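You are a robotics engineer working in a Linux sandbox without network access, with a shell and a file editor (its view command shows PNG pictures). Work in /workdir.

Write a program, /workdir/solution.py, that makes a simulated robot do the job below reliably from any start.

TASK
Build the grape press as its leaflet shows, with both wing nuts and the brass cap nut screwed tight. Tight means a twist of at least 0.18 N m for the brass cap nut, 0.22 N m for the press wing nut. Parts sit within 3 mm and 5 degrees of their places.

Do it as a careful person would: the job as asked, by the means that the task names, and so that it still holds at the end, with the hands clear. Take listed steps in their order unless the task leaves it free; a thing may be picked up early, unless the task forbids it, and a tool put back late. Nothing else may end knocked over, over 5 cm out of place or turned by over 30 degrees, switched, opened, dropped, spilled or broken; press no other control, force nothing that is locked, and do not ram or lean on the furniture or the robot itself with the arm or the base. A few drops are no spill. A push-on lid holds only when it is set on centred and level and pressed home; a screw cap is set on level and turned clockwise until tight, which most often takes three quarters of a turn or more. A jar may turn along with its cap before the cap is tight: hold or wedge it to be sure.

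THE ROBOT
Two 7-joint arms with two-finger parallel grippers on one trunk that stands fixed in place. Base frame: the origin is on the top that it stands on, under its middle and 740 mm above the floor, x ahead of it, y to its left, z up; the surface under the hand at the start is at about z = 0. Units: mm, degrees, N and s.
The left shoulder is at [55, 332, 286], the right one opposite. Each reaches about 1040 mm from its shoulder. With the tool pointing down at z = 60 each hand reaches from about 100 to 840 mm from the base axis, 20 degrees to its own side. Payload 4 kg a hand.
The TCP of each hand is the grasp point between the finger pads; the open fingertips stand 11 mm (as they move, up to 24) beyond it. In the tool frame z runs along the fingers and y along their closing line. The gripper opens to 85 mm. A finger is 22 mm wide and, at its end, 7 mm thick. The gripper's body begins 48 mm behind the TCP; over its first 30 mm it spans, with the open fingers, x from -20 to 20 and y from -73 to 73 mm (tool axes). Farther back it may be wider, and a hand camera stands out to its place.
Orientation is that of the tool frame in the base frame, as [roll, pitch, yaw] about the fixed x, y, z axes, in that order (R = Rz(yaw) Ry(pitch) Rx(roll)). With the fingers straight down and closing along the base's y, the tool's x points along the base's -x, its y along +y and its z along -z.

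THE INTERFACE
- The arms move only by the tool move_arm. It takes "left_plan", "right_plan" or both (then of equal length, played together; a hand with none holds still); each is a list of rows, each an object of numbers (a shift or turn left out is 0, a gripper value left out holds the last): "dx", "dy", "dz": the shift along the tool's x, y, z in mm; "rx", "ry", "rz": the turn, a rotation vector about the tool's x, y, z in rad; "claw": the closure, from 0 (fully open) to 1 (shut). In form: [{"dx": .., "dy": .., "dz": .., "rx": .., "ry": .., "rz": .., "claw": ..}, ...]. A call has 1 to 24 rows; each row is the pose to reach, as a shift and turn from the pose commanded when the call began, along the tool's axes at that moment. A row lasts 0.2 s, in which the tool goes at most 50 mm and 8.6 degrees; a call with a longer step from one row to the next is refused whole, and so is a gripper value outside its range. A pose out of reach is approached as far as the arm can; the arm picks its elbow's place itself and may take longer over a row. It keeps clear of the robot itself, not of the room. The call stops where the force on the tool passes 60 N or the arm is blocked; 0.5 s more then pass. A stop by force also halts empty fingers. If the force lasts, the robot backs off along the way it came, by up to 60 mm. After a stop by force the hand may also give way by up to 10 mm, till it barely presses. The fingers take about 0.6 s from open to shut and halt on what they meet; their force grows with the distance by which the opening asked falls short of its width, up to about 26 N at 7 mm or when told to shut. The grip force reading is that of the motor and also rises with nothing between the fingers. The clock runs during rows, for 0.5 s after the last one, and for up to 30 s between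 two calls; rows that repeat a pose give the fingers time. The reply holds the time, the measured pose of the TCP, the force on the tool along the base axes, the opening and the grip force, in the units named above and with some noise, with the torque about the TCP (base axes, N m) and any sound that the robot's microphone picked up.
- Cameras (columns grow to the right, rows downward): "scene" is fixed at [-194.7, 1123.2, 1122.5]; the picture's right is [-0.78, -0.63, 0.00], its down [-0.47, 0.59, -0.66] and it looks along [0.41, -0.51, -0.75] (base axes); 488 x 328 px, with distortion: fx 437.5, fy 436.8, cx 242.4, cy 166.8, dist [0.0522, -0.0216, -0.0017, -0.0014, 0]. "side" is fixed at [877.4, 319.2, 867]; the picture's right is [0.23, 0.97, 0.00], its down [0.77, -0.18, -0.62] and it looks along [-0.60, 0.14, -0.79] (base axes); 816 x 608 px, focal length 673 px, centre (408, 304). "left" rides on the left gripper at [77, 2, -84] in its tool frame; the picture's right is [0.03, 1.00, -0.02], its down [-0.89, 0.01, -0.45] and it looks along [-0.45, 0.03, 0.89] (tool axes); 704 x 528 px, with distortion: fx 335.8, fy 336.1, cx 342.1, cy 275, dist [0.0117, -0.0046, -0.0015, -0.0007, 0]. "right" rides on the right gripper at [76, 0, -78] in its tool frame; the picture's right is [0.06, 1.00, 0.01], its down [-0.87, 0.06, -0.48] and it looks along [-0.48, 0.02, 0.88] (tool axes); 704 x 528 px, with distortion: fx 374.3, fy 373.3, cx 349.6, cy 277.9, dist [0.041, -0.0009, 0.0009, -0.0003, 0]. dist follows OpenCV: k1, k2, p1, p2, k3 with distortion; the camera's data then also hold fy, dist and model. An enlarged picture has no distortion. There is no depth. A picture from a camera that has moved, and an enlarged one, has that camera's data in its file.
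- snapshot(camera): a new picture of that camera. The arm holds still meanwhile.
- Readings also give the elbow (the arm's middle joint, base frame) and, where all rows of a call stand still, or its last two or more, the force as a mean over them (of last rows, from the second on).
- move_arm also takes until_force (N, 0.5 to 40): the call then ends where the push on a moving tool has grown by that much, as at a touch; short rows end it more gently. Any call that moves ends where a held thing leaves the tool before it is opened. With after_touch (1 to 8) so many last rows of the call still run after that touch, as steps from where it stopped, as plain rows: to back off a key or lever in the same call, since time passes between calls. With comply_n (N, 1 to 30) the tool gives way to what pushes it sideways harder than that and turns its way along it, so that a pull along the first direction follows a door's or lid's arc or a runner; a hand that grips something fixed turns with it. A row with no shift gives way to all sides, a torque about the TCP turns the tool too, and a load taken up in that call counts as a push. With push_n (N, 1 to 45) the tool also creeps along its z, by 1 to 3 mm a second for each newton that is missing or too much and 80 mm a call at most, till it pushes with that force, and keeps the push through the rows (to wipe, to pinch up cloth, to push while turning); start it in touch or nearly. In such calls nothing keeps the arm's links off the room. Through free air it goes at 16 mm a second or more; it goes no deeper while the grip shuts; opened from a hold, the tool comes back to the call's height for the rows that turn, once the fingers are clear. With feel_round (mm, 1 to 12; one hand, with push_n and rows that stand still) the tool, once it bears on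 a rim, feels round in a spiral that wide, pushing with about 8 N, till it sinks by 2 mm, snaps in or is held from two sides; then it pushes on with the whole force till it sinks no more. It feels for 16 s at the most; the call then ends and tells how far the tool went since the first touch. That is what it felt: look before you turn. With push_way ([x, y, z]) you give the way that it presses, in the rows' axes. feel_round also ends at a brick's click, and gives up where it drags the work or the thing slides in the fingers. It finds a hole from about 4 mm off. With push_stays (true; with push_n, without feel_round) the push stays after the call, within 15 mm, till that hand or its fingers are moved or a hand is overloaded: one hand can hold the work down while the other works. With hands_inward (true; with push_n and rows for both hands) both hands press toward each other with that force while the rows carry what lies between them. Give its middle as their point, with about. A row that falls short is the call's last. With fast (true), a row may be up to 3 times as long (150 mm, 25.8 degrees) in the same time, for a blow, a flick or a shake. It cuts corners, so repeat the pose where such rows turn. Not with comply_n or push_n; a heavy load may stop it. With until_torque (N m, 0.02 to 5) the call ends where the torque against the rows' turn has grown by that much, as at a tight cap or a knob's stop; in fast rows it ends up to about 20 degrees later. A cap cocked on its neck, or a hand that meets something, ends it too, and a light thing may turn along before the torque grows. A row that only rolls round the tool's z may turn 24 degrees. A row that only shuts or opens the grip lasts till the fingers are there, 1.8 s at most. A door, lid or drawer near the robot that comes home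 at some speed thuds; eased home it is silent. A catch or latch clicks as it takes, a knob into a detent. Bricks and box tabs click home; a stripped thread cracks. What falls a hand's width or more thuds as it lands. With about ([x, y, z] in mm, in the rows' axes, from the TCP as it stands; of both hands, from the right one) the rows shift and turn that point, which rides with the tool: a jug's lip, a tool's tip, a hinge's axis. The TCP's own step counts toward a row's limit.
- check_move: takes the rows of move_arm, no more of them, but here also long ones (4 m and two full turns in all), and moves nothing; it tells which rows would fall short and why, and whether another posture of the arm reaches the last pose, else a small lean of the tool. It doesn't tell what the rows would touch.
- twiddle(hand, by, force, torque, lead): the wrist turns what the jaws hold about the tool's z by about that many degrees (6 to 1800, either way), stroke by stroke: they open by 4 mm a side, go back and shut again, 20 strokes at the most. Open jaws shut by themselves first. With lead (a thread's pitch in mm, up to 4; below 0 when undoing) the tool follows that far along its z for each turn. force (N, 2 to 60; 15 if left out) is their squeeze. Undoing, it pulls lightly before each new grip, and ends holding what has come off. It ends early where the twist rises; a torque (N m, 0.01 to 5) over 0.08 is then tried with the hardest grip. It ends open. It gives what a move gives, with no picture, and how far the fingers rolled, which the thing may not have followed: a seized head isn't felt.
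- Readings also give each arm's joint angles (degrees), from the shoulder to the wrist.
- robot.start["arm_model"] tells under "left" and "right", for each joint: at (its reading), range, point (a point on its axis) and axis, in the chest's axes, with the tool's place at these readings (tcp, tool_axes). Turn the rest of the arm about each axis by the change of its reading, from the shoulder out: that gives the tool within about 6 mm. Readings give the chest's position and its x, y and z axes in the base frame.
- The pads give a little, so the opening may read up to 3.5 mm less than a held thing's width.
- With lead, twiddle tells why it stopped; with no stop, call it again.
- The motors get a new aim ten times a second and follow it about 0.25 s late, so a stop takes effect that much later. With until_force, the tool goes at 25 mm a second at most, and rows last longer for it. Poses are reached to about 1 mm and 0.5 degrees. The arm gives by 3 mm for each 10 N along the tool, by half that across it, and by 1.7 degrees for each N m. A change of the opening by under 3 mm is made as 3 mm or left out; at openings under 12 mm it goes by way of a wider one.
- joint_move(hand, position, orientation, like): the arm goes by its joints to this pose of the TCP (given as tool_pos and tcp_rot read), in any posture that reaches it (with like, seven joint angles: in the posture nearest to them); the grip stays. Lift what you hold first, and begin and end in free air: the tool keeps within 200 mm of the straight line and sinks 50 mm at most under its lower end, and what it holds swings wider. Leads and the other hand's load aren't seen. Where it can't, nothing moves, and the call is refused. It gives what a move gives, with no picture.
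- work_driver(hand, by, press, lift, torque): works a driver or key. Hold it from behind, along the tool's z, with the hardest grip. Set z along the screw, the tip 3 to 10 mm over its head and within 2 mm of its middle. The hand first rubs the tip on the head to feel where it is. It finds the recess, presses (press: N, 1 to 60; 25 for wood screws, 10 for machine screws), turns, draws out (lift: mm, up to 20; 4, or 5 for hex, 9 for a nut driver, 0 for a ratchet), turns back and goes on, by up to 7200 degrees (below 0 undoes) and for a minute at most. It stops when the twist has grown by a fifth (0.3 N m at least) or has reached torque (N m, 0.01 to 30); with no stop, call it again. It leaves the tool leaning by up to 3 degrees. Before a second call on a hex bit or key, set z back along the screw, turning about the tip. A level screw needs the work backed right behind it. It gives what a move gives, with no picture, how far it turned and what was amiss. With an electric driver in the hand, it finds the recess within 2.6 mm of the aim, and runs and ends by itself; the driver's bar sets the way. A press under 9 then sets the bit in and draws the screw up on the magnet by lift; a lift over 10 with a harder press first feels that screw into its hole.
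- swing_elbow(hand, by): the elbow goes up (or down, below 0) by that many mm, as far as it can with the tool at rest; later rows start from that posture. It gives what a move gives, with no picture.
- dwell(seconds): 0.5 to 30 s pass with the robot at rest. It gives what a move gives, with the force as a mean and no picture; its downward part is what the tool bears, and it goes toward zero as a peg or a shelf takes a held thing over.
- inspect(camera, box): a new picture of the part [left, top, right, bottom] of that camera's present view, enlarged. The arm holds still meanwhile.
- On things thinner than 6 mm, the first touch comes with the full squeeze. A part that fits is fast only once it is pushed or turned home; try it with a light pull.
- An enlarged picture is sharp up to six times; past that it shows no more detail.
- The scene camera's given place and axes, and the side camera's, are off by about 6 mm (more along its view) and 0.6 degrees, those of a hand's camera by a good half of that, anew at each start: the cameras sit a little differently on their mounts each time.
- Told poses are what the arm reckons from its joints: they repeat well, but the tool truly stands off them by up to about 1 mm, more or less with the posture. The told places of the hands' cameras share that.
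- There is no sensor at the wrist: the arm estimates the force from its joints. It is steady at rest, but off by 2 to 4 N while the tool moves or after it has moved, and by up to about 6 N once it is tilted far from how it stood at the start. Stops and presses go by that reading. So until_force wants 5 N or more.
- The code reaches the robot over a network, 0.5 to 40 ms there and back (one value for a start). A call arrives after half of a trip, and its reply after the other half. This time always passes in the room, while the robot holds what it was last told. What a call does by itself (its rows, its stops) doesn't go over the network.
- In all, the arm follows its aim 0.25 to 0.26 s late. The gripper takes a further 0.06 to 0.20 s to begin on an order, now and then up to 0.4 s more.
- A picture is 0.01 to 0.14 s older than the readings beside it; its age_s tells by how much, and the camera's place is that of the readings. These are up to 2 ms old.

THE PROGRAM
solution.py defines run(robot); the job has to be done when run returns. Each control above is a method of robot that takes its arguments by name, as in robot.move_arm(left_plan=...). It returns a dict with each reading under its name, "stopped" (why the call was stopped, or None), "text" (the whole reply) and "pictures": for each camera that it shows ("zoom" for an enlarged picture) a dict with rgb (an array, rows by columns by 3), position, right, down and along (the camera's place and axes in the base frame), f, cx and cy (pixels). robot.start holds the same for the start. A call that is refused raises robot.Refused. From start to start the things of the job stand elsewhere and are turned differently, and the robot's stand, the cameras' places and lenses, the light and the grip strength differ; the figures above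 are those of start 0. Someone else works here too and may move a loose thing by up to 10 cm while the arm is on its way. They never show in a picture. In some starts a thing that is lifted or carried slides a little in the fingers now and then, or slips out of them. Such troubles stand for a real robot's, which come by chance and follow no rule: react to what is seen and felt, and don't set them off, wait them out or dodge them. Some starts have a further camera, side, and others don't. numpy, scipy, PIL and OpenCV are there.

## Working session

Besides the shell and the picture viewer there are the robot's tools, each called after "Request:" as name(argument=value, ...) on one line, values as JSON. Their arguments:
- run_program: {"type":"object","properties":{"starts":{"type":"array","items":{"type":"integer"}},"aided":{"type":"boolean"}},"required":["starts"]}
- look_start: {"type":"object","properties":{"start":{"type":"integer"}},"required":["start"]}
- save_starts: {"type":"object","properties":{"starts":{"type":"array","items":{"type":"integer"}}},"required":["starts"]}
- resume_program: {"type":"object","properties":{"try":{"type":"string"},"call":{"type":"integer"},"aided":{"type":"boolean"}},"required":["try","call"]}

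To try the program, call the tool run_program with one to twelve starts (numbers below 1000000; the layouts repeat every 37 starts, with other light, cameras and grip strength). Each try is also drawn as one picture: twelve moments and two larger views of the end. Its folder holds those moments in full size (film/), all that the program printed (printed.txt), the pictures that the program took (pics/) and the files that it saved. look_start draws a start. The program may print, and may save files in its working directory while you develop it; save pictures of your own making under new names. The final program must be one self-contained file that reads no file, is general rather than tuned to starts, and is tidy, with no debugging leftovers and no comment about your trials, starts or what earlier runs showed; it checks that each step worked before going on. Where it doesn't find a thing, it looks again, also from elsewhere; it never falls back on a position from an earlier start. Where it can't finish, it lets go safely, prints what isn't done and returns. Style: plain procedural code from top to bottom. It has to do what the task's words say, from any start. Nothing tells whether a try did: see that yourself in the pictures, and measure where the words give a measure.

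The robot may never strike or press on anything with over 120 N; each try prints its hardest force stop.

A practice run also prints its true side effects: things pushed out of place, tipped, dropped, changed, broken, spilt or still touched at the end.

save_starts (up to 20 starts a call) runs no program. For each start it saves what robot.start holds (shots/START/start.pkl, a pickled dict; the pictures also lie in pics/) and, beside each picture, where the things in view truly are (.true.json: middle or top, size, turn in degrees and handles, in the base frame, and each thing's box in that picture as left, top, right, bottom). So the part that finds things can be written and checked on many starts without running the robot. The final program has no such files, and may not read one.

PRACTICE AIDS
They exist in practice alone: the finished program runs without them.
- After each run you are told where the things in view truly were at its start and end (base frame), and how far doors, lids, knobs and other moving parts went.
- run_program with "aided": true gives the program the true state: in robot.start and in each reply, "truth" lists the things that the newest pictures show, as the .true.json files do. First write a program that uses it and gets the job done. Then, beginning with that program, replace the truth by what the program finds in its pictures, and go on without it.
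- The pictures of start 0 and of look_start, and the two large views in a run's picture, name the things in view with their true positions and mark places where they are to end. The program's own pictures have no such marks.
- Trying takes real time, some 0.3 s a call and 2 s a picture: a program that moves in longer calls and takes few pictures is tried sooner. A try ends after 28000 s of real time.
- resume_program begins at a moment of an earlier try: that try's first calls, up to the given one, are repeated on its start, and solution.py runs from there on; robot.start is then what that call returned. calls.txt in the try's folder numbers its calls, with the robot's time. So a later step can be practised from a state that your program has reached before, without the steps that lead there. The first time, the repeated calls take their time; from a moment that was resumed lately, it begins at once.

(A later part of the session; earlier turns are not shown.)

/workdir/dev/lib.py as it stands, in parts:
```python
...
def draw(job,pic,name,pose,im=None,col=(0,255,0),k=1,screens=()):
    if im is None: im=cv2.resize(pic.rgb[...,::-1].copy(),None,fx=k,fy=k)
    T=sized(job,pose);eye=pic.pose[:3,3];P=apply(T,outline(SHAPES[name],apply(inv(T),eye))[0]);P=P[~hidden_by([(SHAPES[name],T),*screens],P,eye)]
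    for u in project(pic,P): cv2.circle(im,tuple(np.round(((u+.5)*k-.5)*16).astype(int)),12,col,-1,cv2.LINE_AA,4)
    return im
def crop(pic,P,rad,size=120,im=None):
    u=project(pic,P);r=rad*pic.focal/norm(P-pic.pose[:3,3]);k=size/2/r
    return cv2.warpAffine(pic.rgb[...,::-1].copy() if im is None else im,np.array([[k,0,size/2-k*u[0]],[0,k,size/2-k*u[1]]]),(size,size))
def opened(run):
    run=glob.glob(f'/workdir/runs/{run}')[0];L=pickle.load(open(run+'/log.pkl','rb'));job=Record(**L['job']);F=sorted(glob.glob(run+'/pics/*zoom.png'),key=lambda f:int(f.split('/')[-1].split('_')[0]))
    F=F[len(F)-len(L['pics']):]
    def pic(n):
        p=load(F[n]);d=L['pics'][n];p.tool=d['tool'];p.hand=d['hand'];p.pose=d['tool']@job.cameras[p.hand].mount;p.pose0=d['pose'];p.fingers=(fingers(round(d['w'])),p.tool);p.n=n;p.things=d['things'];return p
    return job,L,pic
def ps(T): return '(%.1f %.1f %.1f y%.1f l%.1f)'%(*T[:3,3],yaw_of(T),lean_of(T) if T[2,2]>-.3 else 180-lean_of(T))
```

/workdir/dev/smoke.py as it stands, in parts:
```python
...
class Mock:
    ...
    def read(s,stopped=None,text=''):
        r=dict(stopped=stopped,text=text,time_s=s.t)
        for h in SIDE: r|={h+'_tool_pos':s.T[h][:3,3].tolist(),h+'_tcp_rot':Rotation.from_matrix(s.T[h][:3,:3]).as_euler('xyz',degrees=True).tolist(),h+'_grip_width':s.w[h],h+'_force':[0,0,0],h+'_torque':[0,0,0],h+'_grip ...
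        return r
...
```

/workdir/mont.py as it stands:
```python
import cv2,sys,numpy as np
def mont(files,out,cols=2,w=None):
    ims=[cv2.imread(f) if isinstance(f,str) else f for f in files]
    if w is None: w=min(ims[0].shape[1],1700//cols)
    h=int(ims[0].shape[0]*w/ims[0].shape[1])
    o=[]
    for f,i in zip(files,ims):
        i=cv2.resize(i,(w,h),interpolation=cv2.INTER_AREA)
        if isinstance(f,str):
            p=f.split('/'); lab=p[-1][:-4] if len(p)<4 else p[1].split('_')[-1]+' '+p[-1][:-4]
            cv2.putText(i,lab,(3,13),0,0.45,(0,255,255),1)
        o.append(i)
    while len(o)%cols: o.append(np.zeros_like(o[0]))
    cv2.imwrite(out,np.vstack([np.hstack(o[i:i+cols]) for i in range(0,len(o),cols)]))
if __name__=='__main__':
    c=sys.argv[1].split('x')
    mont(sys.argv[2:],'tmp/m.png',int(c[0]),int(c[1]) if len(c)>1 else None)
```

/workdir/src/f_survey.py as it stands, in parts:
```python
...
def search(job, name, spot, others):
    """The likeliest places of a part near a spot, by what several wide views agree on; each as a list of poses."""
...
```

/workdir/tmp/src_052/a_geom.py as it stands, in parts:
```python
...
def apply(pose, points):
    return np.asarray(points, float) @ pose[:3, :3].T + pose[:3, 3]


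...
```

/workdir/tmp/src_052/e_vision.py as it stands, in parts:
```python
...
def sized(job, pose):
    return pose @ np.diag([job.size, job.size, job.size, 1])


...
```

View /workdir/tmp/m.png

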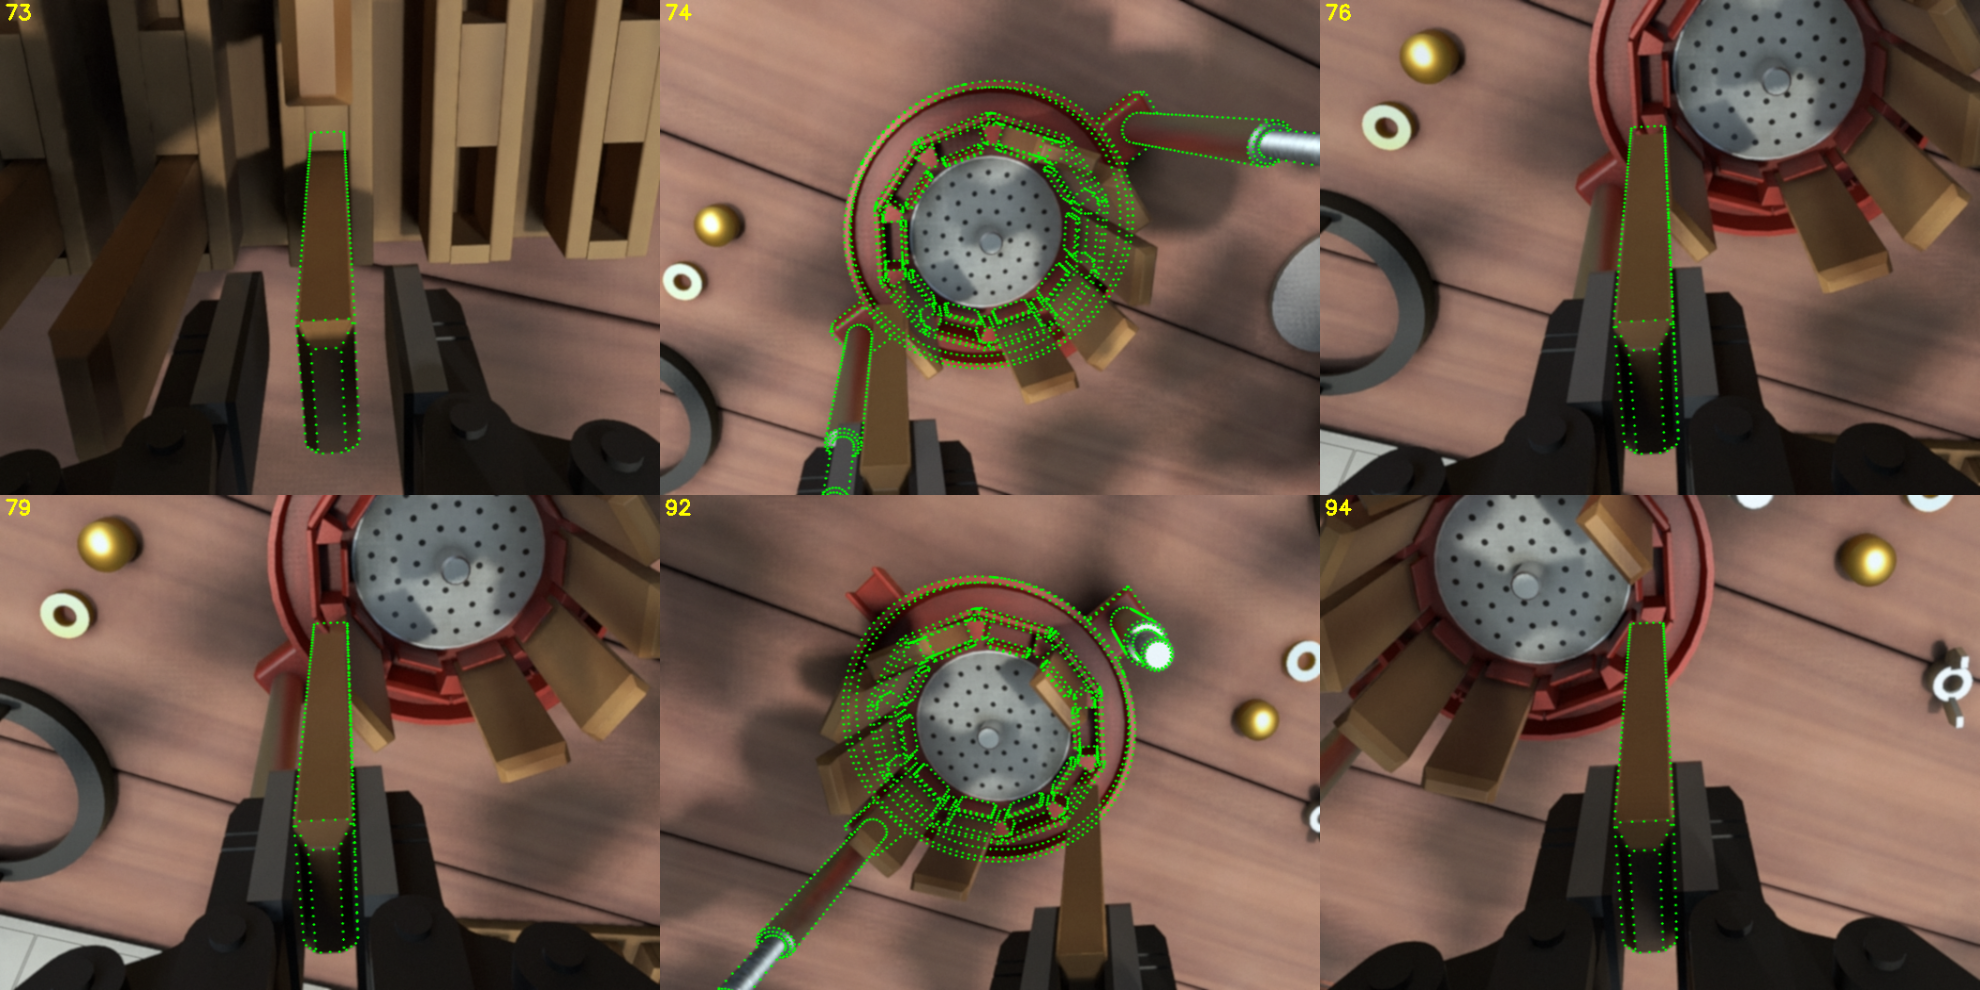

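```bash
cd /workdir; cat > tmp/t.py <<'E'
exec(open('dev/lib.py').read())
job,L,pic=opened('053_start116')
ims=[]
for n in (76,79,82,85,88,94):
    p=pic(n);F=[f for f in L['fits'] if f[0]==n];b=max(F,key=lambda f:f[4])
    q=pic(n-1);H=inv(p.tool)@b[3]
    col=[]
    for pp,d in ((q,0),(p,0),(p,1)):
        T=pp.tool@H
        im=draw(job,pp,'stave',T) if d else None
        col.append(crop(pp,apply(T,(-14*np.sign(H[0,0])*-1,0,4)),22,320,im))
    ims.append(np.vstack(col))
cv2.imwrite('tmp/m.png',np.clip(np.hstack(ims)*1.5,0,255))
E
python3 tmp/t.py; cat dev/stats.py; python3 dev/stats.py 053
```

```text
import sys,glob,re,numpy as np,collections
D=collections.defaultdict(list)
for f in glob.glob(f'/workdir/runs/{sys.argv[1]}_*/printed.txt'):
    for l in open(f):
        m=re.search(r'TAKE ([a-z ]+) \(',l)
        if m: name=m[1];ph='a';continue
        if l.startswith('   took'): ph='c'
        m=re.match(r'   (held|base|sight|guide) p\d+ (?:True |False )?([\d.]+) sh ([\d.]+) \[(.*?)\] \[(.*?)\]',l)
        if m:
            D[name,ph+m[1]].append([float(m[2]),float(m[3]),*map(float,m[4].split()),*map(float,m[5].split())])
            if ph=='a': ph='b'
np.set_printoptions(precision=1,suppress=True,linewidth=200)
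for k in sorted(D):
    A=np.array(D[k]);print('%-9s %-7s n%3d score %s med %.2f share %.2f'%(*k,len(A),' '.join('%.2f'%x for x in np.sort(A[:,0])[:3]),np.median(A[:,0]),A[:,1].min()),'mean',A[:,2:5].mean(0),'sd',A[:,2:].std(0))
cap nut   asight  n 16 score 0.62 0.68 0.72 med 0.78 share 1.00 mean [ 0.1 -0.  -0.2] sd [0.8 0.5 0.5 0.  0.  0. ]
cap nut   bguide  n 16 score 0.57 0.65 0.67 med 0.72 share 1.00 mean [0.  0.1 0. ] sd [0.2 0.2 0.5 0.  0.  1.4]
cap nut   cbase   n 12 score 0.43 0.44 0.45 med 0.52 share 0.45 mean [-0.1 -0.1 -0. ] sd [0.3 0.4 0.1 0.  0.  0.1]
cap nut   cheld   n 12 score 0.53 0.55 0.57 med 0.61 share 0.86 mean [-0.2 -0.  -0.6] sd [0.4 0.5 0.3 0.1 0.3 0. ]
cap nut   csight  n 16 score 0.14 0.60 0.70 med 0.77 share 0.87 mean [-0.9 -0.4 -0. ] sd [2.8 3.2 0.2 0.3 0.2 0. ]
crossbar  asight  n 14 score 0.04 0.49 0.50 med 0.56 share 0.91 mean [0.1 0.1 0.3] sd [0.8 0.8 0.4 0.  0.  0.5]
crossbar  bguide  n 12 score 0.35 0.38 0.38 med 0.40 share 0.69 mean [-0.3 -0.1 -0.3] sd [0.2 0.2 0.3 0.1 0.1 0. ]
crossbar  cbase   n 13 score 0.49 0.49 0.53 med 0.57 share 0.08 mean [-0.1  0.  -0. ] sd [0.4 0.7 0.  0.  0.  0.1]
crossbar  cheld   n 13 score 0.37 0.38 0.40 med 0.41 share 0.68 mean [-0.4  0.  -0.1] sd [0.7 0.1 0.4 0.1 0.6 0.2]
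crossbar  csight  n 12 score 0.42 0.45 0.45 med 0.50 share 0.90 mean [ 0.1  0.1 -0. ] sd [0.6 0.4 0.3 0.1 0.1 0.2]
handle    asight  n 12 score 0.48 0.48 0.49 med 0.53 share 1.00 mean [-0.1 -0.2 -0.3] sd [0.6 0.7 0.4 0.  0.  0.1]
handle    bguide  n 12 score 0.40 0.44 0.44 med 0.46 share 0.97 mean [-0.1  0.1 -0.1] sd [0.2 0.2 0.2 0.1 0.1 0. ]
handle    cbase   n 14 score 0.70 0.70 0.70 med 0.72 share 0.27 mean [-0.2  0.2  0.2] sd [1.2 0.8 0.1 0.  0.  0.3]
handle    cheld   n 14 score 0.41 0.43 0.44 med 0.47 share 0.92 mean [-0.1  0.  -0.4] sd [0.4 0.1 0.4 0.1 0.4 0.1]
handle    csight  n 12 score 0.43 0.48 0.48 med 0.53 share 0.95 mean [ 0.   0.  -0.6] sd [0.2 0.4 0.2 0.5 0.2 0.2]
hoop      asight  n 17 score 0.01 0.64 0.65 med 0.69 share 0.99 mean [-0.2 -0.   0.1] sd [ 1.7  0.6  0.4  0.   0.  21.6]
hoop      bguide  n 14 score 0.01 0.60 0.65 med 0.69 share 0.66 mean [ 0.1 -0.1 -0. ] sd [0.4 0.5 0.1 0.1 0.  0.2]
hoop      cbase   n 12 score 0.41 0.47 0.49 med 0.52 share 0.35 mean [ 0.1  0.1 -0.1] sd [0.5 0.3 0.1 0.  0.  0.1]
hoop      cheld   n 12 score 0.47 0.47 0.55 med 0.60 share 0.59 mean [ 0.1  0.  -1.4] sd [0.2 0.4 2.1 0.5 0.2 0.1]
hoop      csight  n 13 score 0.61 0.61 0.62 med 0.65 share 0.96 mean [ 0.1 -0.3 -0.7] sd [0.7 1.5 0.5 0.2 0.1 0.5]
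stave     asight  n125 score 0.44 0.46 0.46 med 0.61 share 0.73 mean [ 0.2 -0.3  0.1] sd [1.1 1.1 0.3 0.8 0.6 0.5]
stave     bguide  n125 score 0.35 0.37 0.40 med 0.61 share 0.57 mean [-0.1  0.  -0.5] sd [0.3 0.3 0.5 0.1 0.1 0.2]
stave     cbase   n128 score 0.41 0.41 0.43 med 0.53 share 0.50 mean [0. 0. 0.] sd [0.5 0.5 0.2 0.  0.  0.1]
stave     cheld   n126 score 0.31 0.32 0.33 med 0.55 share 0.74 mean [-0.   0.1 -0.7] sd [1.2 0.6 1.1 0.6 0.8 0.3]
stave     csight  n124 score 0.44 0.45 0.46 med 0.66 share 0.70 mean [-0.1 -0.   0.2] sd [0.9 0.7 0.3 0.4 0.5 0.3]
strainer  asight  n 14 score 0.02 0.56 0.57 med 0.65 share 1.00 mean [ 0.2 -0.  -0.9] sd [1.  1.1 0.8 0.  0.1 0. ]
strainer  bguide  n 13 score 0.02 0.46 0.58 med 0.66 share 0.86 mean [-0.1  0.1 -0.3] sd [0.6 0.3 0.3 0.1 0.1 1.4]
strainer  cbase   n 12 score 0.44 0.46 0.48 med 0.52 share 0.54 mean [ 0.1  0.1 -0.1] sd [0.4 0.4 0.4 0.  0.  0.1]
strainer  cheld   n 12 score 0.41 0.53 0.54 med 0.61 share 0.83 mean [-0.  -0.  -0.1] sd [0.2 0.3 0.4 0.2 0.3 0. ]
strainer  csight  n 12 score 0.54 0.57 0.59 med 0.67 share 0.62 mean [ 0.2 -0.1 -0.1] sd [0.5 0.5 0.4 0.1 0.2 0. ]
washer    asight  n 28 score 0.02 0.68 0.75 med 0.81 share 1.00 mean [-0.1 -0.1  0.1] sd [1.3 1.3 0.3 0.  0.  0. ]
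washer    bguide  n 27 score 0.03 0.70 0.71 med 0.78 share 1.00 mean [ 0.   0.  -0.2] sd [0.2 0.2 0.3 0.1 0.1 1.3]
washer    cbase   n 24 score 0.32 0.32 0.36 med 0.48 share 0.05 mean [-0.1 -0.  -0. ] sd [0.5 0.6 0.2 0.  0.  0.2]
washer    cheld   n 24 score 0.48 0.55 0.55 med 0.63 share 0.80 mean [-0.1 -0.1 -0.5] sd [0.2 0.4 0.3 0.6 0.7 0. ]
washer    csight  n 26 score 0.71 0.76 0.76 med 0.80 share 0.65 mean [0.1 0.1 0.1] sd [0.4 0.4 0.3 0.5 0.7 0. ]
wing nut  asight  n 39 score 0.01 0.01 0.59 med 0.74 share 1.00 mean [ 0.2 -0.  -0.4] sd [1.2 2.  0.3 0.  0.  1.4]
wing nut  bguide  n 37 score 0.02 0.02 0.53 med 0.71 share 1.00 mean [ 0.   0.  -0.1] sd [0.3 0.3 0.3 0.1 0.1 0.2]
wing nut  cbase   n 24 score 0.54 0.56 0.57 med 0.67 share 0.77 mean [0.1 0.  0.1] sd [0.5 0.9 0.  0.  0.  0. ]
wing nut  cheld   n 24 score 0.60 0.61 0.64 med 0.67 share 0.90 mean [-0.   0.  -0.4] sd [0.5 0.2 0.4 0.1 0.4 1.2]
wing nut  csight  n 35 score 0.56 0.65 0.65 med 0.74 share 0.86 mean [ 0.  -0.1 -0.4] sd [0.4 0.5 0.5 0.2 0.3 0.2][ WARN:0@0.881] global loadsave.cpp:1063 imwrite_ Unsupported depth image for selected encoder is fallbacked to CV_8U.
```

View /workdir/tmp/m.png

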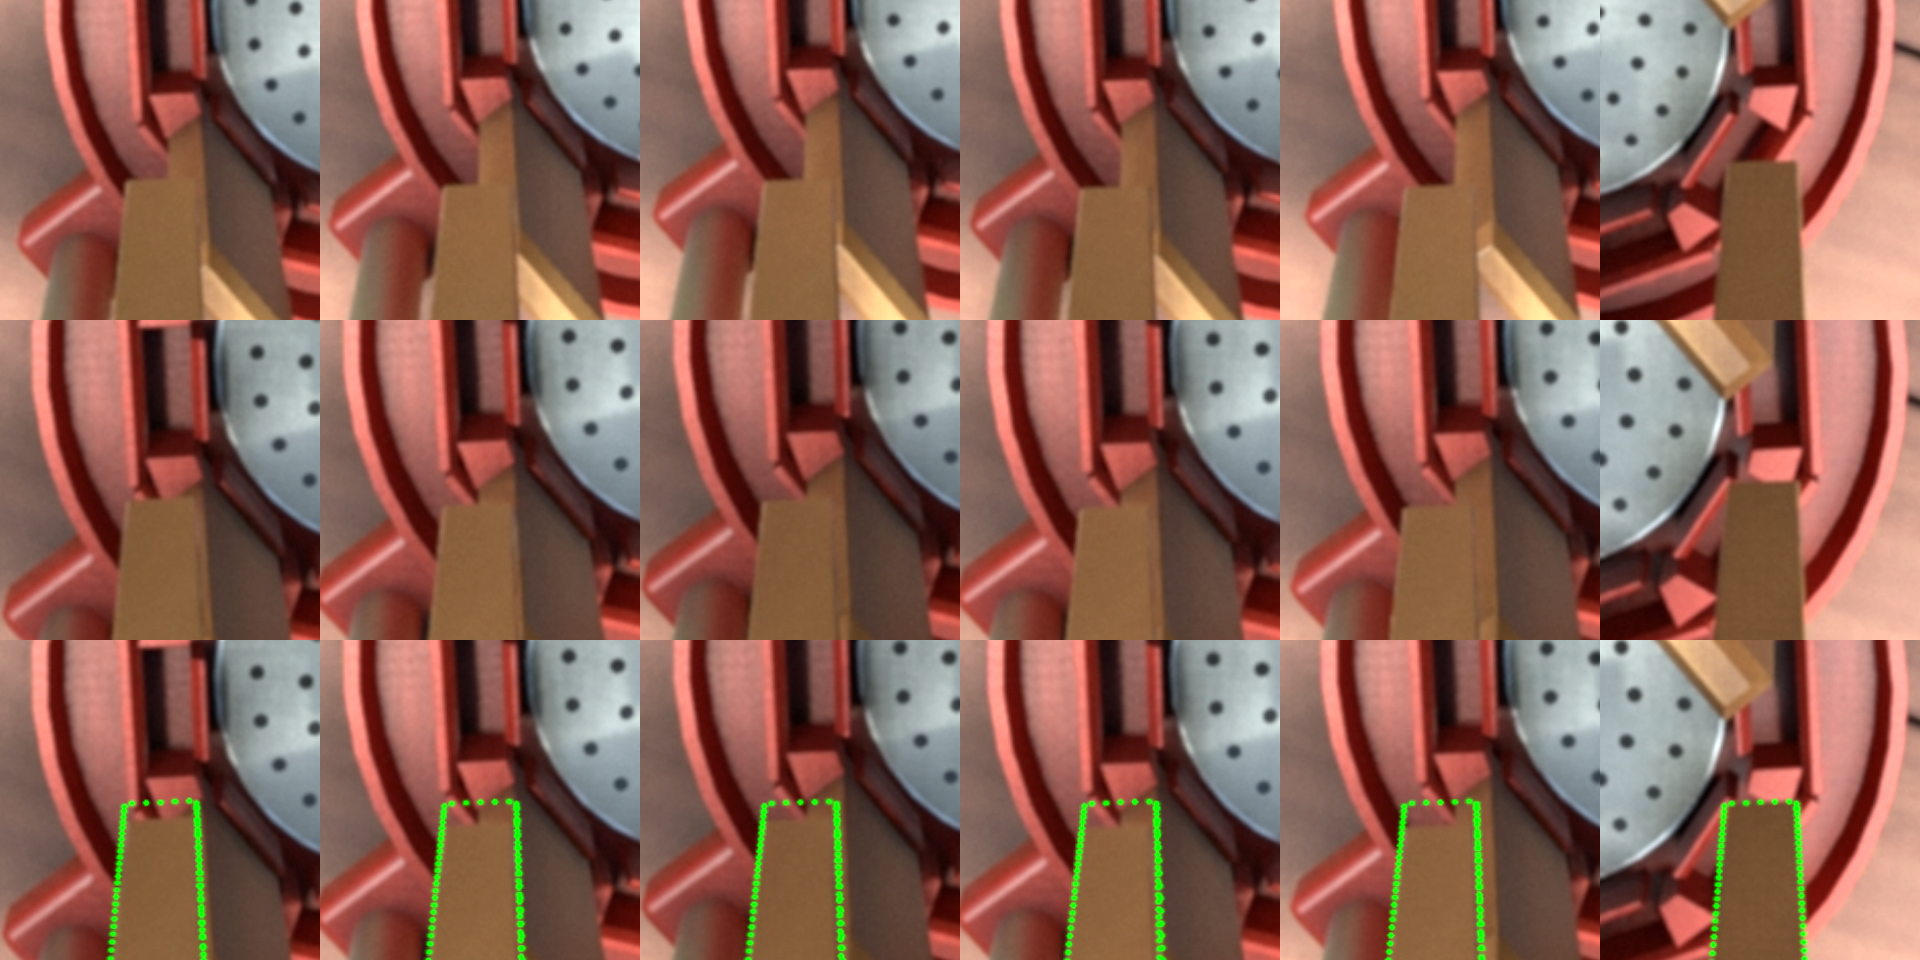

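```bash
cd /workdir; for s in 111 120; do sed -n '/^#17 /,$p' runs/053_start$s/printed.txt | cut -c1-200 | grep -v '^ *$'; done; cat > tmp/t.py <<'E'
exec(open('dev/lib.py').read())
ims=[]
for run in ('053_start111','053_start120'):
  job,L,pic=opened(run)
  N=sorted({f[0] for f in L['fits'] if f[1]=='crossbar' and f[0]>150})
  for n in N[:4]:
    p=pic(n);F=[f for f in L['fits'] if f[0]==n];b=max(F,key=lambda f:f[4])
    im=draw(job,p,b[1],b[3]);c=np.vstack([crop(p,apply(sized(job,b[3]),(0,0,88)),25,400,i) for i in (None,im)]);cv2.putText(c,str(n),(5,20),0,.7,(0,255,255),2);ims.append(c)
    print(n,b[1],ps(b[3]),b[4],ps(p.tool))
cv2.imwrite('tmp/m.png',np.hstack(ims[:5]))
E
python3 tmp/t.py
```

```text
#17 call 704 handle
[t1322 w1764 p175] TAKE handle (406.1 498.1 0.2 y-13.3 l0.0) left cost 1.9 w 16 tilt 0 (406.1 498.1 26.5 y-13.3 l0.0) -> (274.0 444.4 206.5 y-70.0 l0.0)
   straighten left (239.0 532.9 360.2 y-6.9 l0.3) [ 43  24 125 104 -20  91  91] [-52  -6  -3 102   0  84  56] None 6.5s
   sight p175 True 0.51 sh 1.00 [-0.8  0.4 -0.1] [0.  0.  0.1]
   guide p176 0.44 sh 1.00 [-0.2 -0.1 -0.2] [ 0.1  0.1 -0. ]
   took t1343.2 True w 0.7 31.5 [1.1, -1.3, 0.4]
   base p177 0.70 sh 0.28 [-0.7  1.4  0.2] [-0.   0.   0.7]
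   held p179 0.46 sh 1.00 [-0.4  0.1 -0.8] [ 0.1  0.4 -0.1] w 0.7
   !send c725 t1359.1 left 10 until_force row 10: touch (275.0 446.4 215.7 y-69.4 l0.4) 
   short 8.5 [-0.1  1. ]
   base p180 0.71 sh 0.29 [-0.1 -0.5  0.2] [0.  0.  0.1]
   held p182 0.47 sh 1.00 [-0.1  0.  -0.2] [ 0.   0.2 -0. ] w 0.7
   !send c732 t1367.6 left 10 until_force row 10: touch (275.4 446.2 215.7 y-68.9 l0.4) 
   short 8.2 [-0.7  0.4]
   base p183 0.70 sh 0.29 [0.1 0.2 0.1] [ 0.  0. -0.]
   held p185 0.47 sh 1.00 [-0.   0.  -0.1] [0.1 0.1 0. ] w 0.7
   short -0.4 [0.6 1.2]
   sight p186 True 0.43 sh 0.96 [-0.3 -0.6 -0.6] [-0.1 -0.1 -0.2]
#18 call 743 cap nut
[t1380 w1846 p187] TAKE cap nut (46.0 251.9 0.5 y0.0 l0.0) left cost 72.9 w 24 tilt 40 (48.4 245.1 28.0 y-70.0 l40.0) -> (419.4 550.2 29.1 y140.0 l40.0)
   sight p187 True 0.81 sh 1.00 [-0.3  1.  -0.7] [ 0. -0.  0.]
   guide p188 0.70 sh 1.00 [0.2 0.1 0.1] [-0.1  0.  -0. ]
   took t1400.8 True w -0.6 30.6 [-0.5, -1.5, -0.3]
   refused joint_move it found no way there; nothing moved
   straighten left (33.8 131.6 360.3 y-69.8 l0.1) [ -20   22 -138  108   14   88  -51] [ -20   22 -138  108   14   88  -51] None 0.0s
   short -1.3 [ 0.3 -0.3]
   sight p189 True 0.81 sh 1.00 [-0.7  0.9 -0.5] [0. 0. 0.]
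[t1424 w1886 p190] TAKE cap nut (426.3 544.9 -0.3 y-149.6 l0.1) left cost 0.2 w 24 tilt 0 (426.4 544.9 25.7 y-99.6 l0.1) -> (274.8 445.4 219.7 y170.8 l0.0)
   straighten left (426.7 544.1 360.4 y-100.2 l0.1) [-74  43 -95  77  45 103  89] [-32  15  -1  78   0  86 130] None 4.8s
   sight p190 True 0.82 sh 1.00 [-0.1 -0.7  0.2] [-0.  0.  0.]
   guide p191 0.80 sh 1.00 [-0.   0.1  0.3] [-0.  0. -0.]
   took t1451.8 True w 0.1 31.0 [-0.5, -2.0, -0.8]
   base p192 0.49 sh 0.56 [-0.5  0.1 -0.1] [ 0.  -0.   0.1]
   held p194 0.63 sh 0.99 [-0.5 -0.6 -0.7] [-0.1  0.1  0. ] w 0.1
   !send c788 t1474.2 left 6 until_force row 6: touch (274.2 446.0 222.3 y170.9 l0.1) 
   short 2.9 [ 0.3 -0.1]
   tight True the twist at the wrist rose to the torque asked for
   sight p196 True 0.76 sh 0.89 [-0.5 -0.6  0.2] [-0.3  0.1 -0. ]
[t1797 w2538 p197] END
#17 call 756 handle
[t1405 w1845 p181] TAKE handle (346.9 626.7 -1.3 y2.1 l0.0) left cost 0.9 w 17 tilt 0 (346.9 626.7 25.1 y2.1 l0.0) -> (172.2 560.7 215.1 y89.8 l0.1)
   sight p181 True 0.49 sh 1.00 [ 0.5  0.1 -0.3] [ 0.   0.  -0.1]
   guide p182 0.44 sh 1.00 [ 0.1 -0.4 -0.5] [ 0.1  0.1 -0. ]
   took t1420.8 True w 0.6 28.8 [-0.2, 0.0, -0.3]
   base p183 0.80 sh 0.27 [-3.1  0.5  0.2] [ 0.   0.  -0.2]
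   held p185 0.44 sh 1.00 [ 0.5 -0.1 -1.1] [-0.1  0.2 -0.1] w 0.6
   short -0.6 [-0.3  0.4]
   sight p186 True 0.48 sh 0.95 [ 0.2  0.8 -0.7] [ 0.9  0.2 -0. ]
#18 call 780 cap nut
[t1439 w1887 p187] TAKE cap nut (211.9 395.6 -1.2 y0.0 l0.0) right cost 12.6 w 25 tilt 20 (212.8 394.4 26.8 y-50.0 l20.0) -> (419.9 356.9 26.9 y-160.0 l20.0)
   sight p187 True 0.77 sh 1.00 [ 0.  0. -1.] [ 0. -0. -0.]
   guide p188 0.72 sh 1.00 [ 0.2  0.3 -0.6] [ 0. -0. -2.]
   took t1460.5 True w -0.4 29.1 [2.4, -2.2, 0.8]
   short -2.0 [-0.5  0.2]
   sight p189 True 0.80 sh 1.00 [-0.4  0.4 -0.2] [-0.  0.  0.]
[t1484 w1921 p190] TAKE cap nut (421.4 357.7 -3.3 y-109.9 l0.1) left cost 1.1 w 25 tilt 0 (421.4 357.8 22.7 y-99.9 l0.1) -> (171.6 557.6 228.7 y149.6 l0.1)
   straighten left (421.0 356.5 360.6 y-100.3 l0.1) [-60  22 -80  88  22  88  81] [ -6   7  -2  89   0  84 104] None 4.1s
   sight p190 True 0.73 sh 1.00 [ 0.8 -0.9  0.5] [-0.  0.  0.]
   guide p191 0.67 sh 1.00 [0.2 0.2 0.5] [-0.   0.1  2. ]
   took t1516.8 True w -0.4 28.2 [-0.8, 0.5, 0.0]
   base p192 0.47 sh 0.47 [0.3 0.3 0. ] [-0.   0.   0.1]
   held p194 0.61 sh 0.89 [ 0.2 -0.1  0.1] [ 0.1 -0.1  0. ] w -0.4
   !send c828 t1536.5 left 6 until_force row 6: touch (171.8 557.6 234.7 y149.5 l0.0) 
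   short 6.2 [ 0.2 -0.1]
   tight True the twist at the wrist rose to the torque asked for
   sight p196 True 0.70 sh 0.90 [ 0.2 -0.1  0.2] [ 0.2 -0.1 -0. ]
[t1772 w2416 p197] END
177 crossbar (275.1 445.6 108.4 y-69.4 l0.0) 0.7045947465611953 (275.2 444.5 292.6 y-70.0 l0.1)
180 crossbar (274.6 445.5 108.6 y-69.2 l0.0) 0.7084420019866513 (274.8 443.8 292.4 y-69.4 l0.6)
183 crossbar (274.9 445.5 108.7 y-69.3 l0.0) 0.6969212794097048 (275.1 444.9 292.6 y-69.0 l0.9)
192 crossbar (274.8 446.0 108.6 y-69.2 l0.1) 0.48948019726401376 (274.9 445.5 304.8 y170.9 l0.2)
183 crossbar (171.5 557.5 112.5 y89.9 l0.1) 0.7969694441823238 (172.7 559.5 299.7 y90.1 l0.5)
192 crossbar (171.2 557.8 112.5 y90.0 l0.1) 0.47092460298048483 (171.4 556.9 313.1 y149.5 l0.0)
```

View /workdir/tmp/m.png

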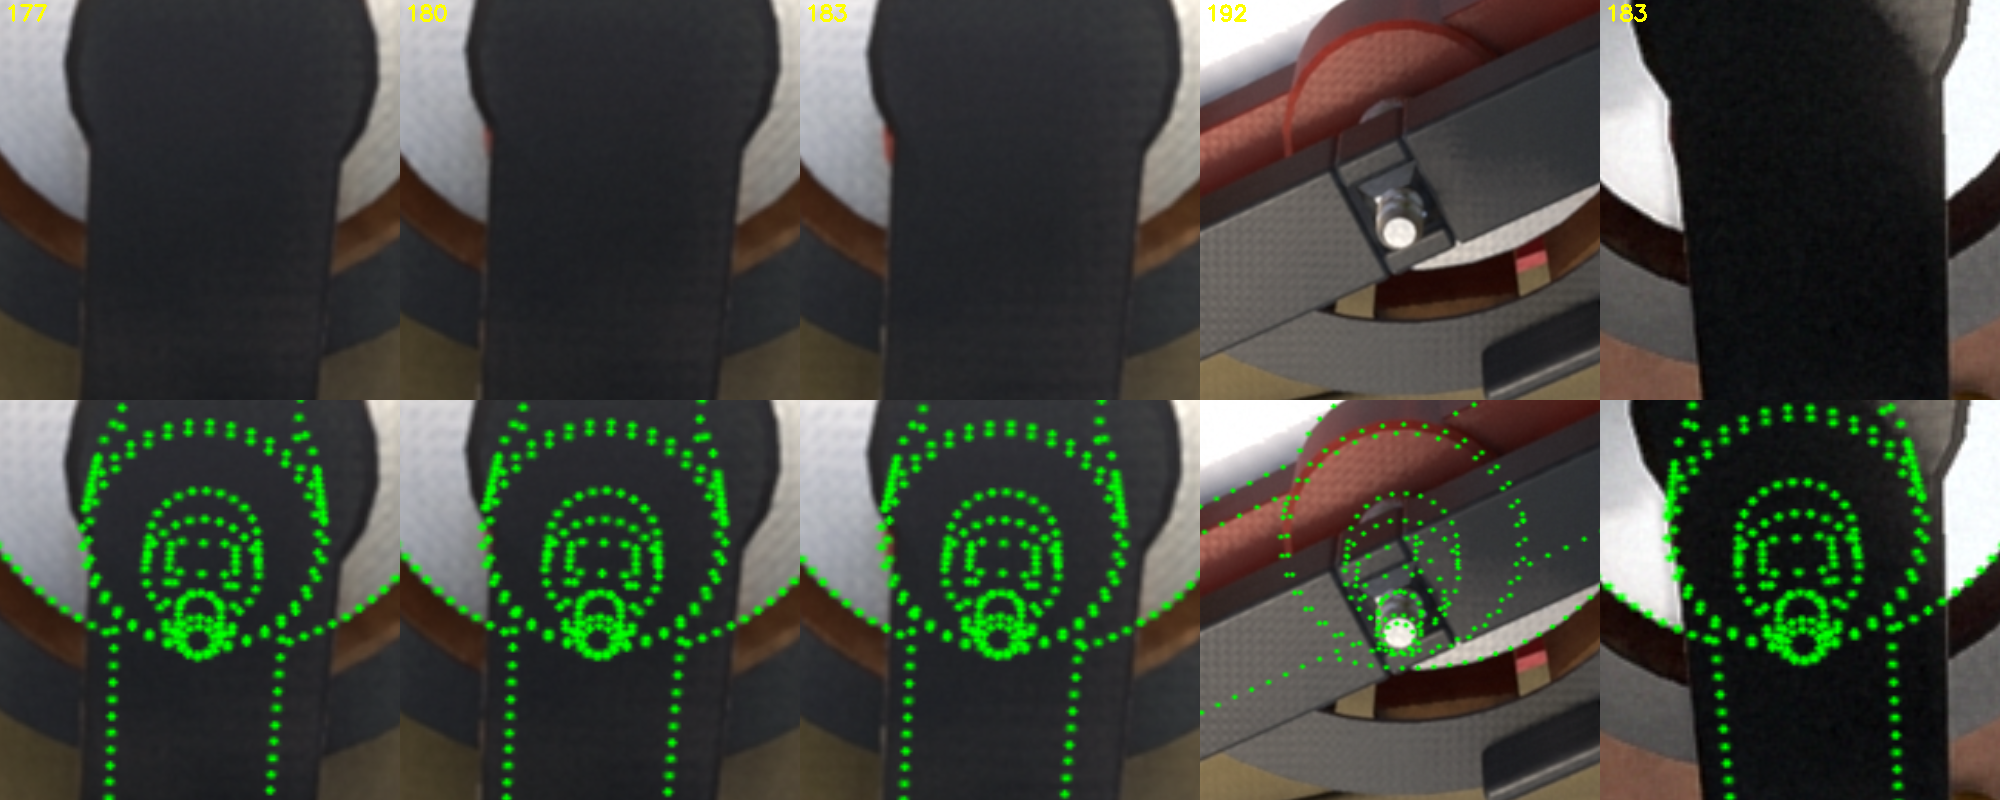

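```bash
cd /workdir; cat > dev/t21.py <<'E'
import sys,glob,re,collections
D=collections.defaultdict(list)
for r in sys.argv[1:]:
  for f in sorted(glob.glob(f'/workdir/runs/{r}_*/printed.txt')):
    for l in open(f):
        m=re.search(r'TAKE ([a-z ]+) \(.*-> \(\S+ \S+ (\S+)',l)
        if m: name=m[1];z=float(m[2]);D[name].append([f[14:-12].replace('_start','/')]);continue
        m=re.match(r'   short (\S+)',l)
        if m: D[name][-1].append(float(m[1]))
for k,v in D.items():
    v=[x for x in v if len(x)>1]
    lim={'wing nut':12,'cap nut':9}.get(k,2)
    print(k,len(v),[x for x in v if len(x)>2 or x[1]>lim])
E
python3 dev/t21.py 041 047 048 050 051 052 053
```

```text
strainer 49 []
stave 515 [['047/35', 3.8], ['047/36', 2.8], ['047/36', 1000.0], ['047/36', 2.1], ['048/59', 2.7], ['048/63', 25.2, 25.3, 24.0, 24.5, 25.0, -1.0], ['048/63', 26.9, 26.5, 26.8, 27.0, 27.0, -0.7], ['048/63', 26.7, 1.5], ['048/63', 1000.0, -0.8], ['048/63', 1000.0, 0.6], ['048/63', 1000.0, -1.3], ['048/63', 1000.0, -0.7], ['048/63', 25.1, 25.6, 26.0, -0.7], ['051/82', 11.9, -0.8], ['052/87', 2.2], ['053/115', 2.4], ['053/116', 19.3, 19.9, 19.5, 19.8, 19.6, 0.5], ['053/121', 2.2]]
hoop 1 []
crossbar 44 [['048/40', 32.3, -0.6], ['053/116', 33.2, -0.5]]
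washer 75 [['047/31', 5.7], ['048/63', 3.2]]
wing nut 90 []
handle 30 [['041/19', 3.8], ['041/20', 9.4, 9.8, -1.6], ['041/30', 20.1, 20.3, 18.9, 15.3, 19.3, 4.5], ['053/111', 8.5, 8.2, -0.4]]
cap nut 41 [['047/35', 11.7], ['053/121', 10.3]]
```

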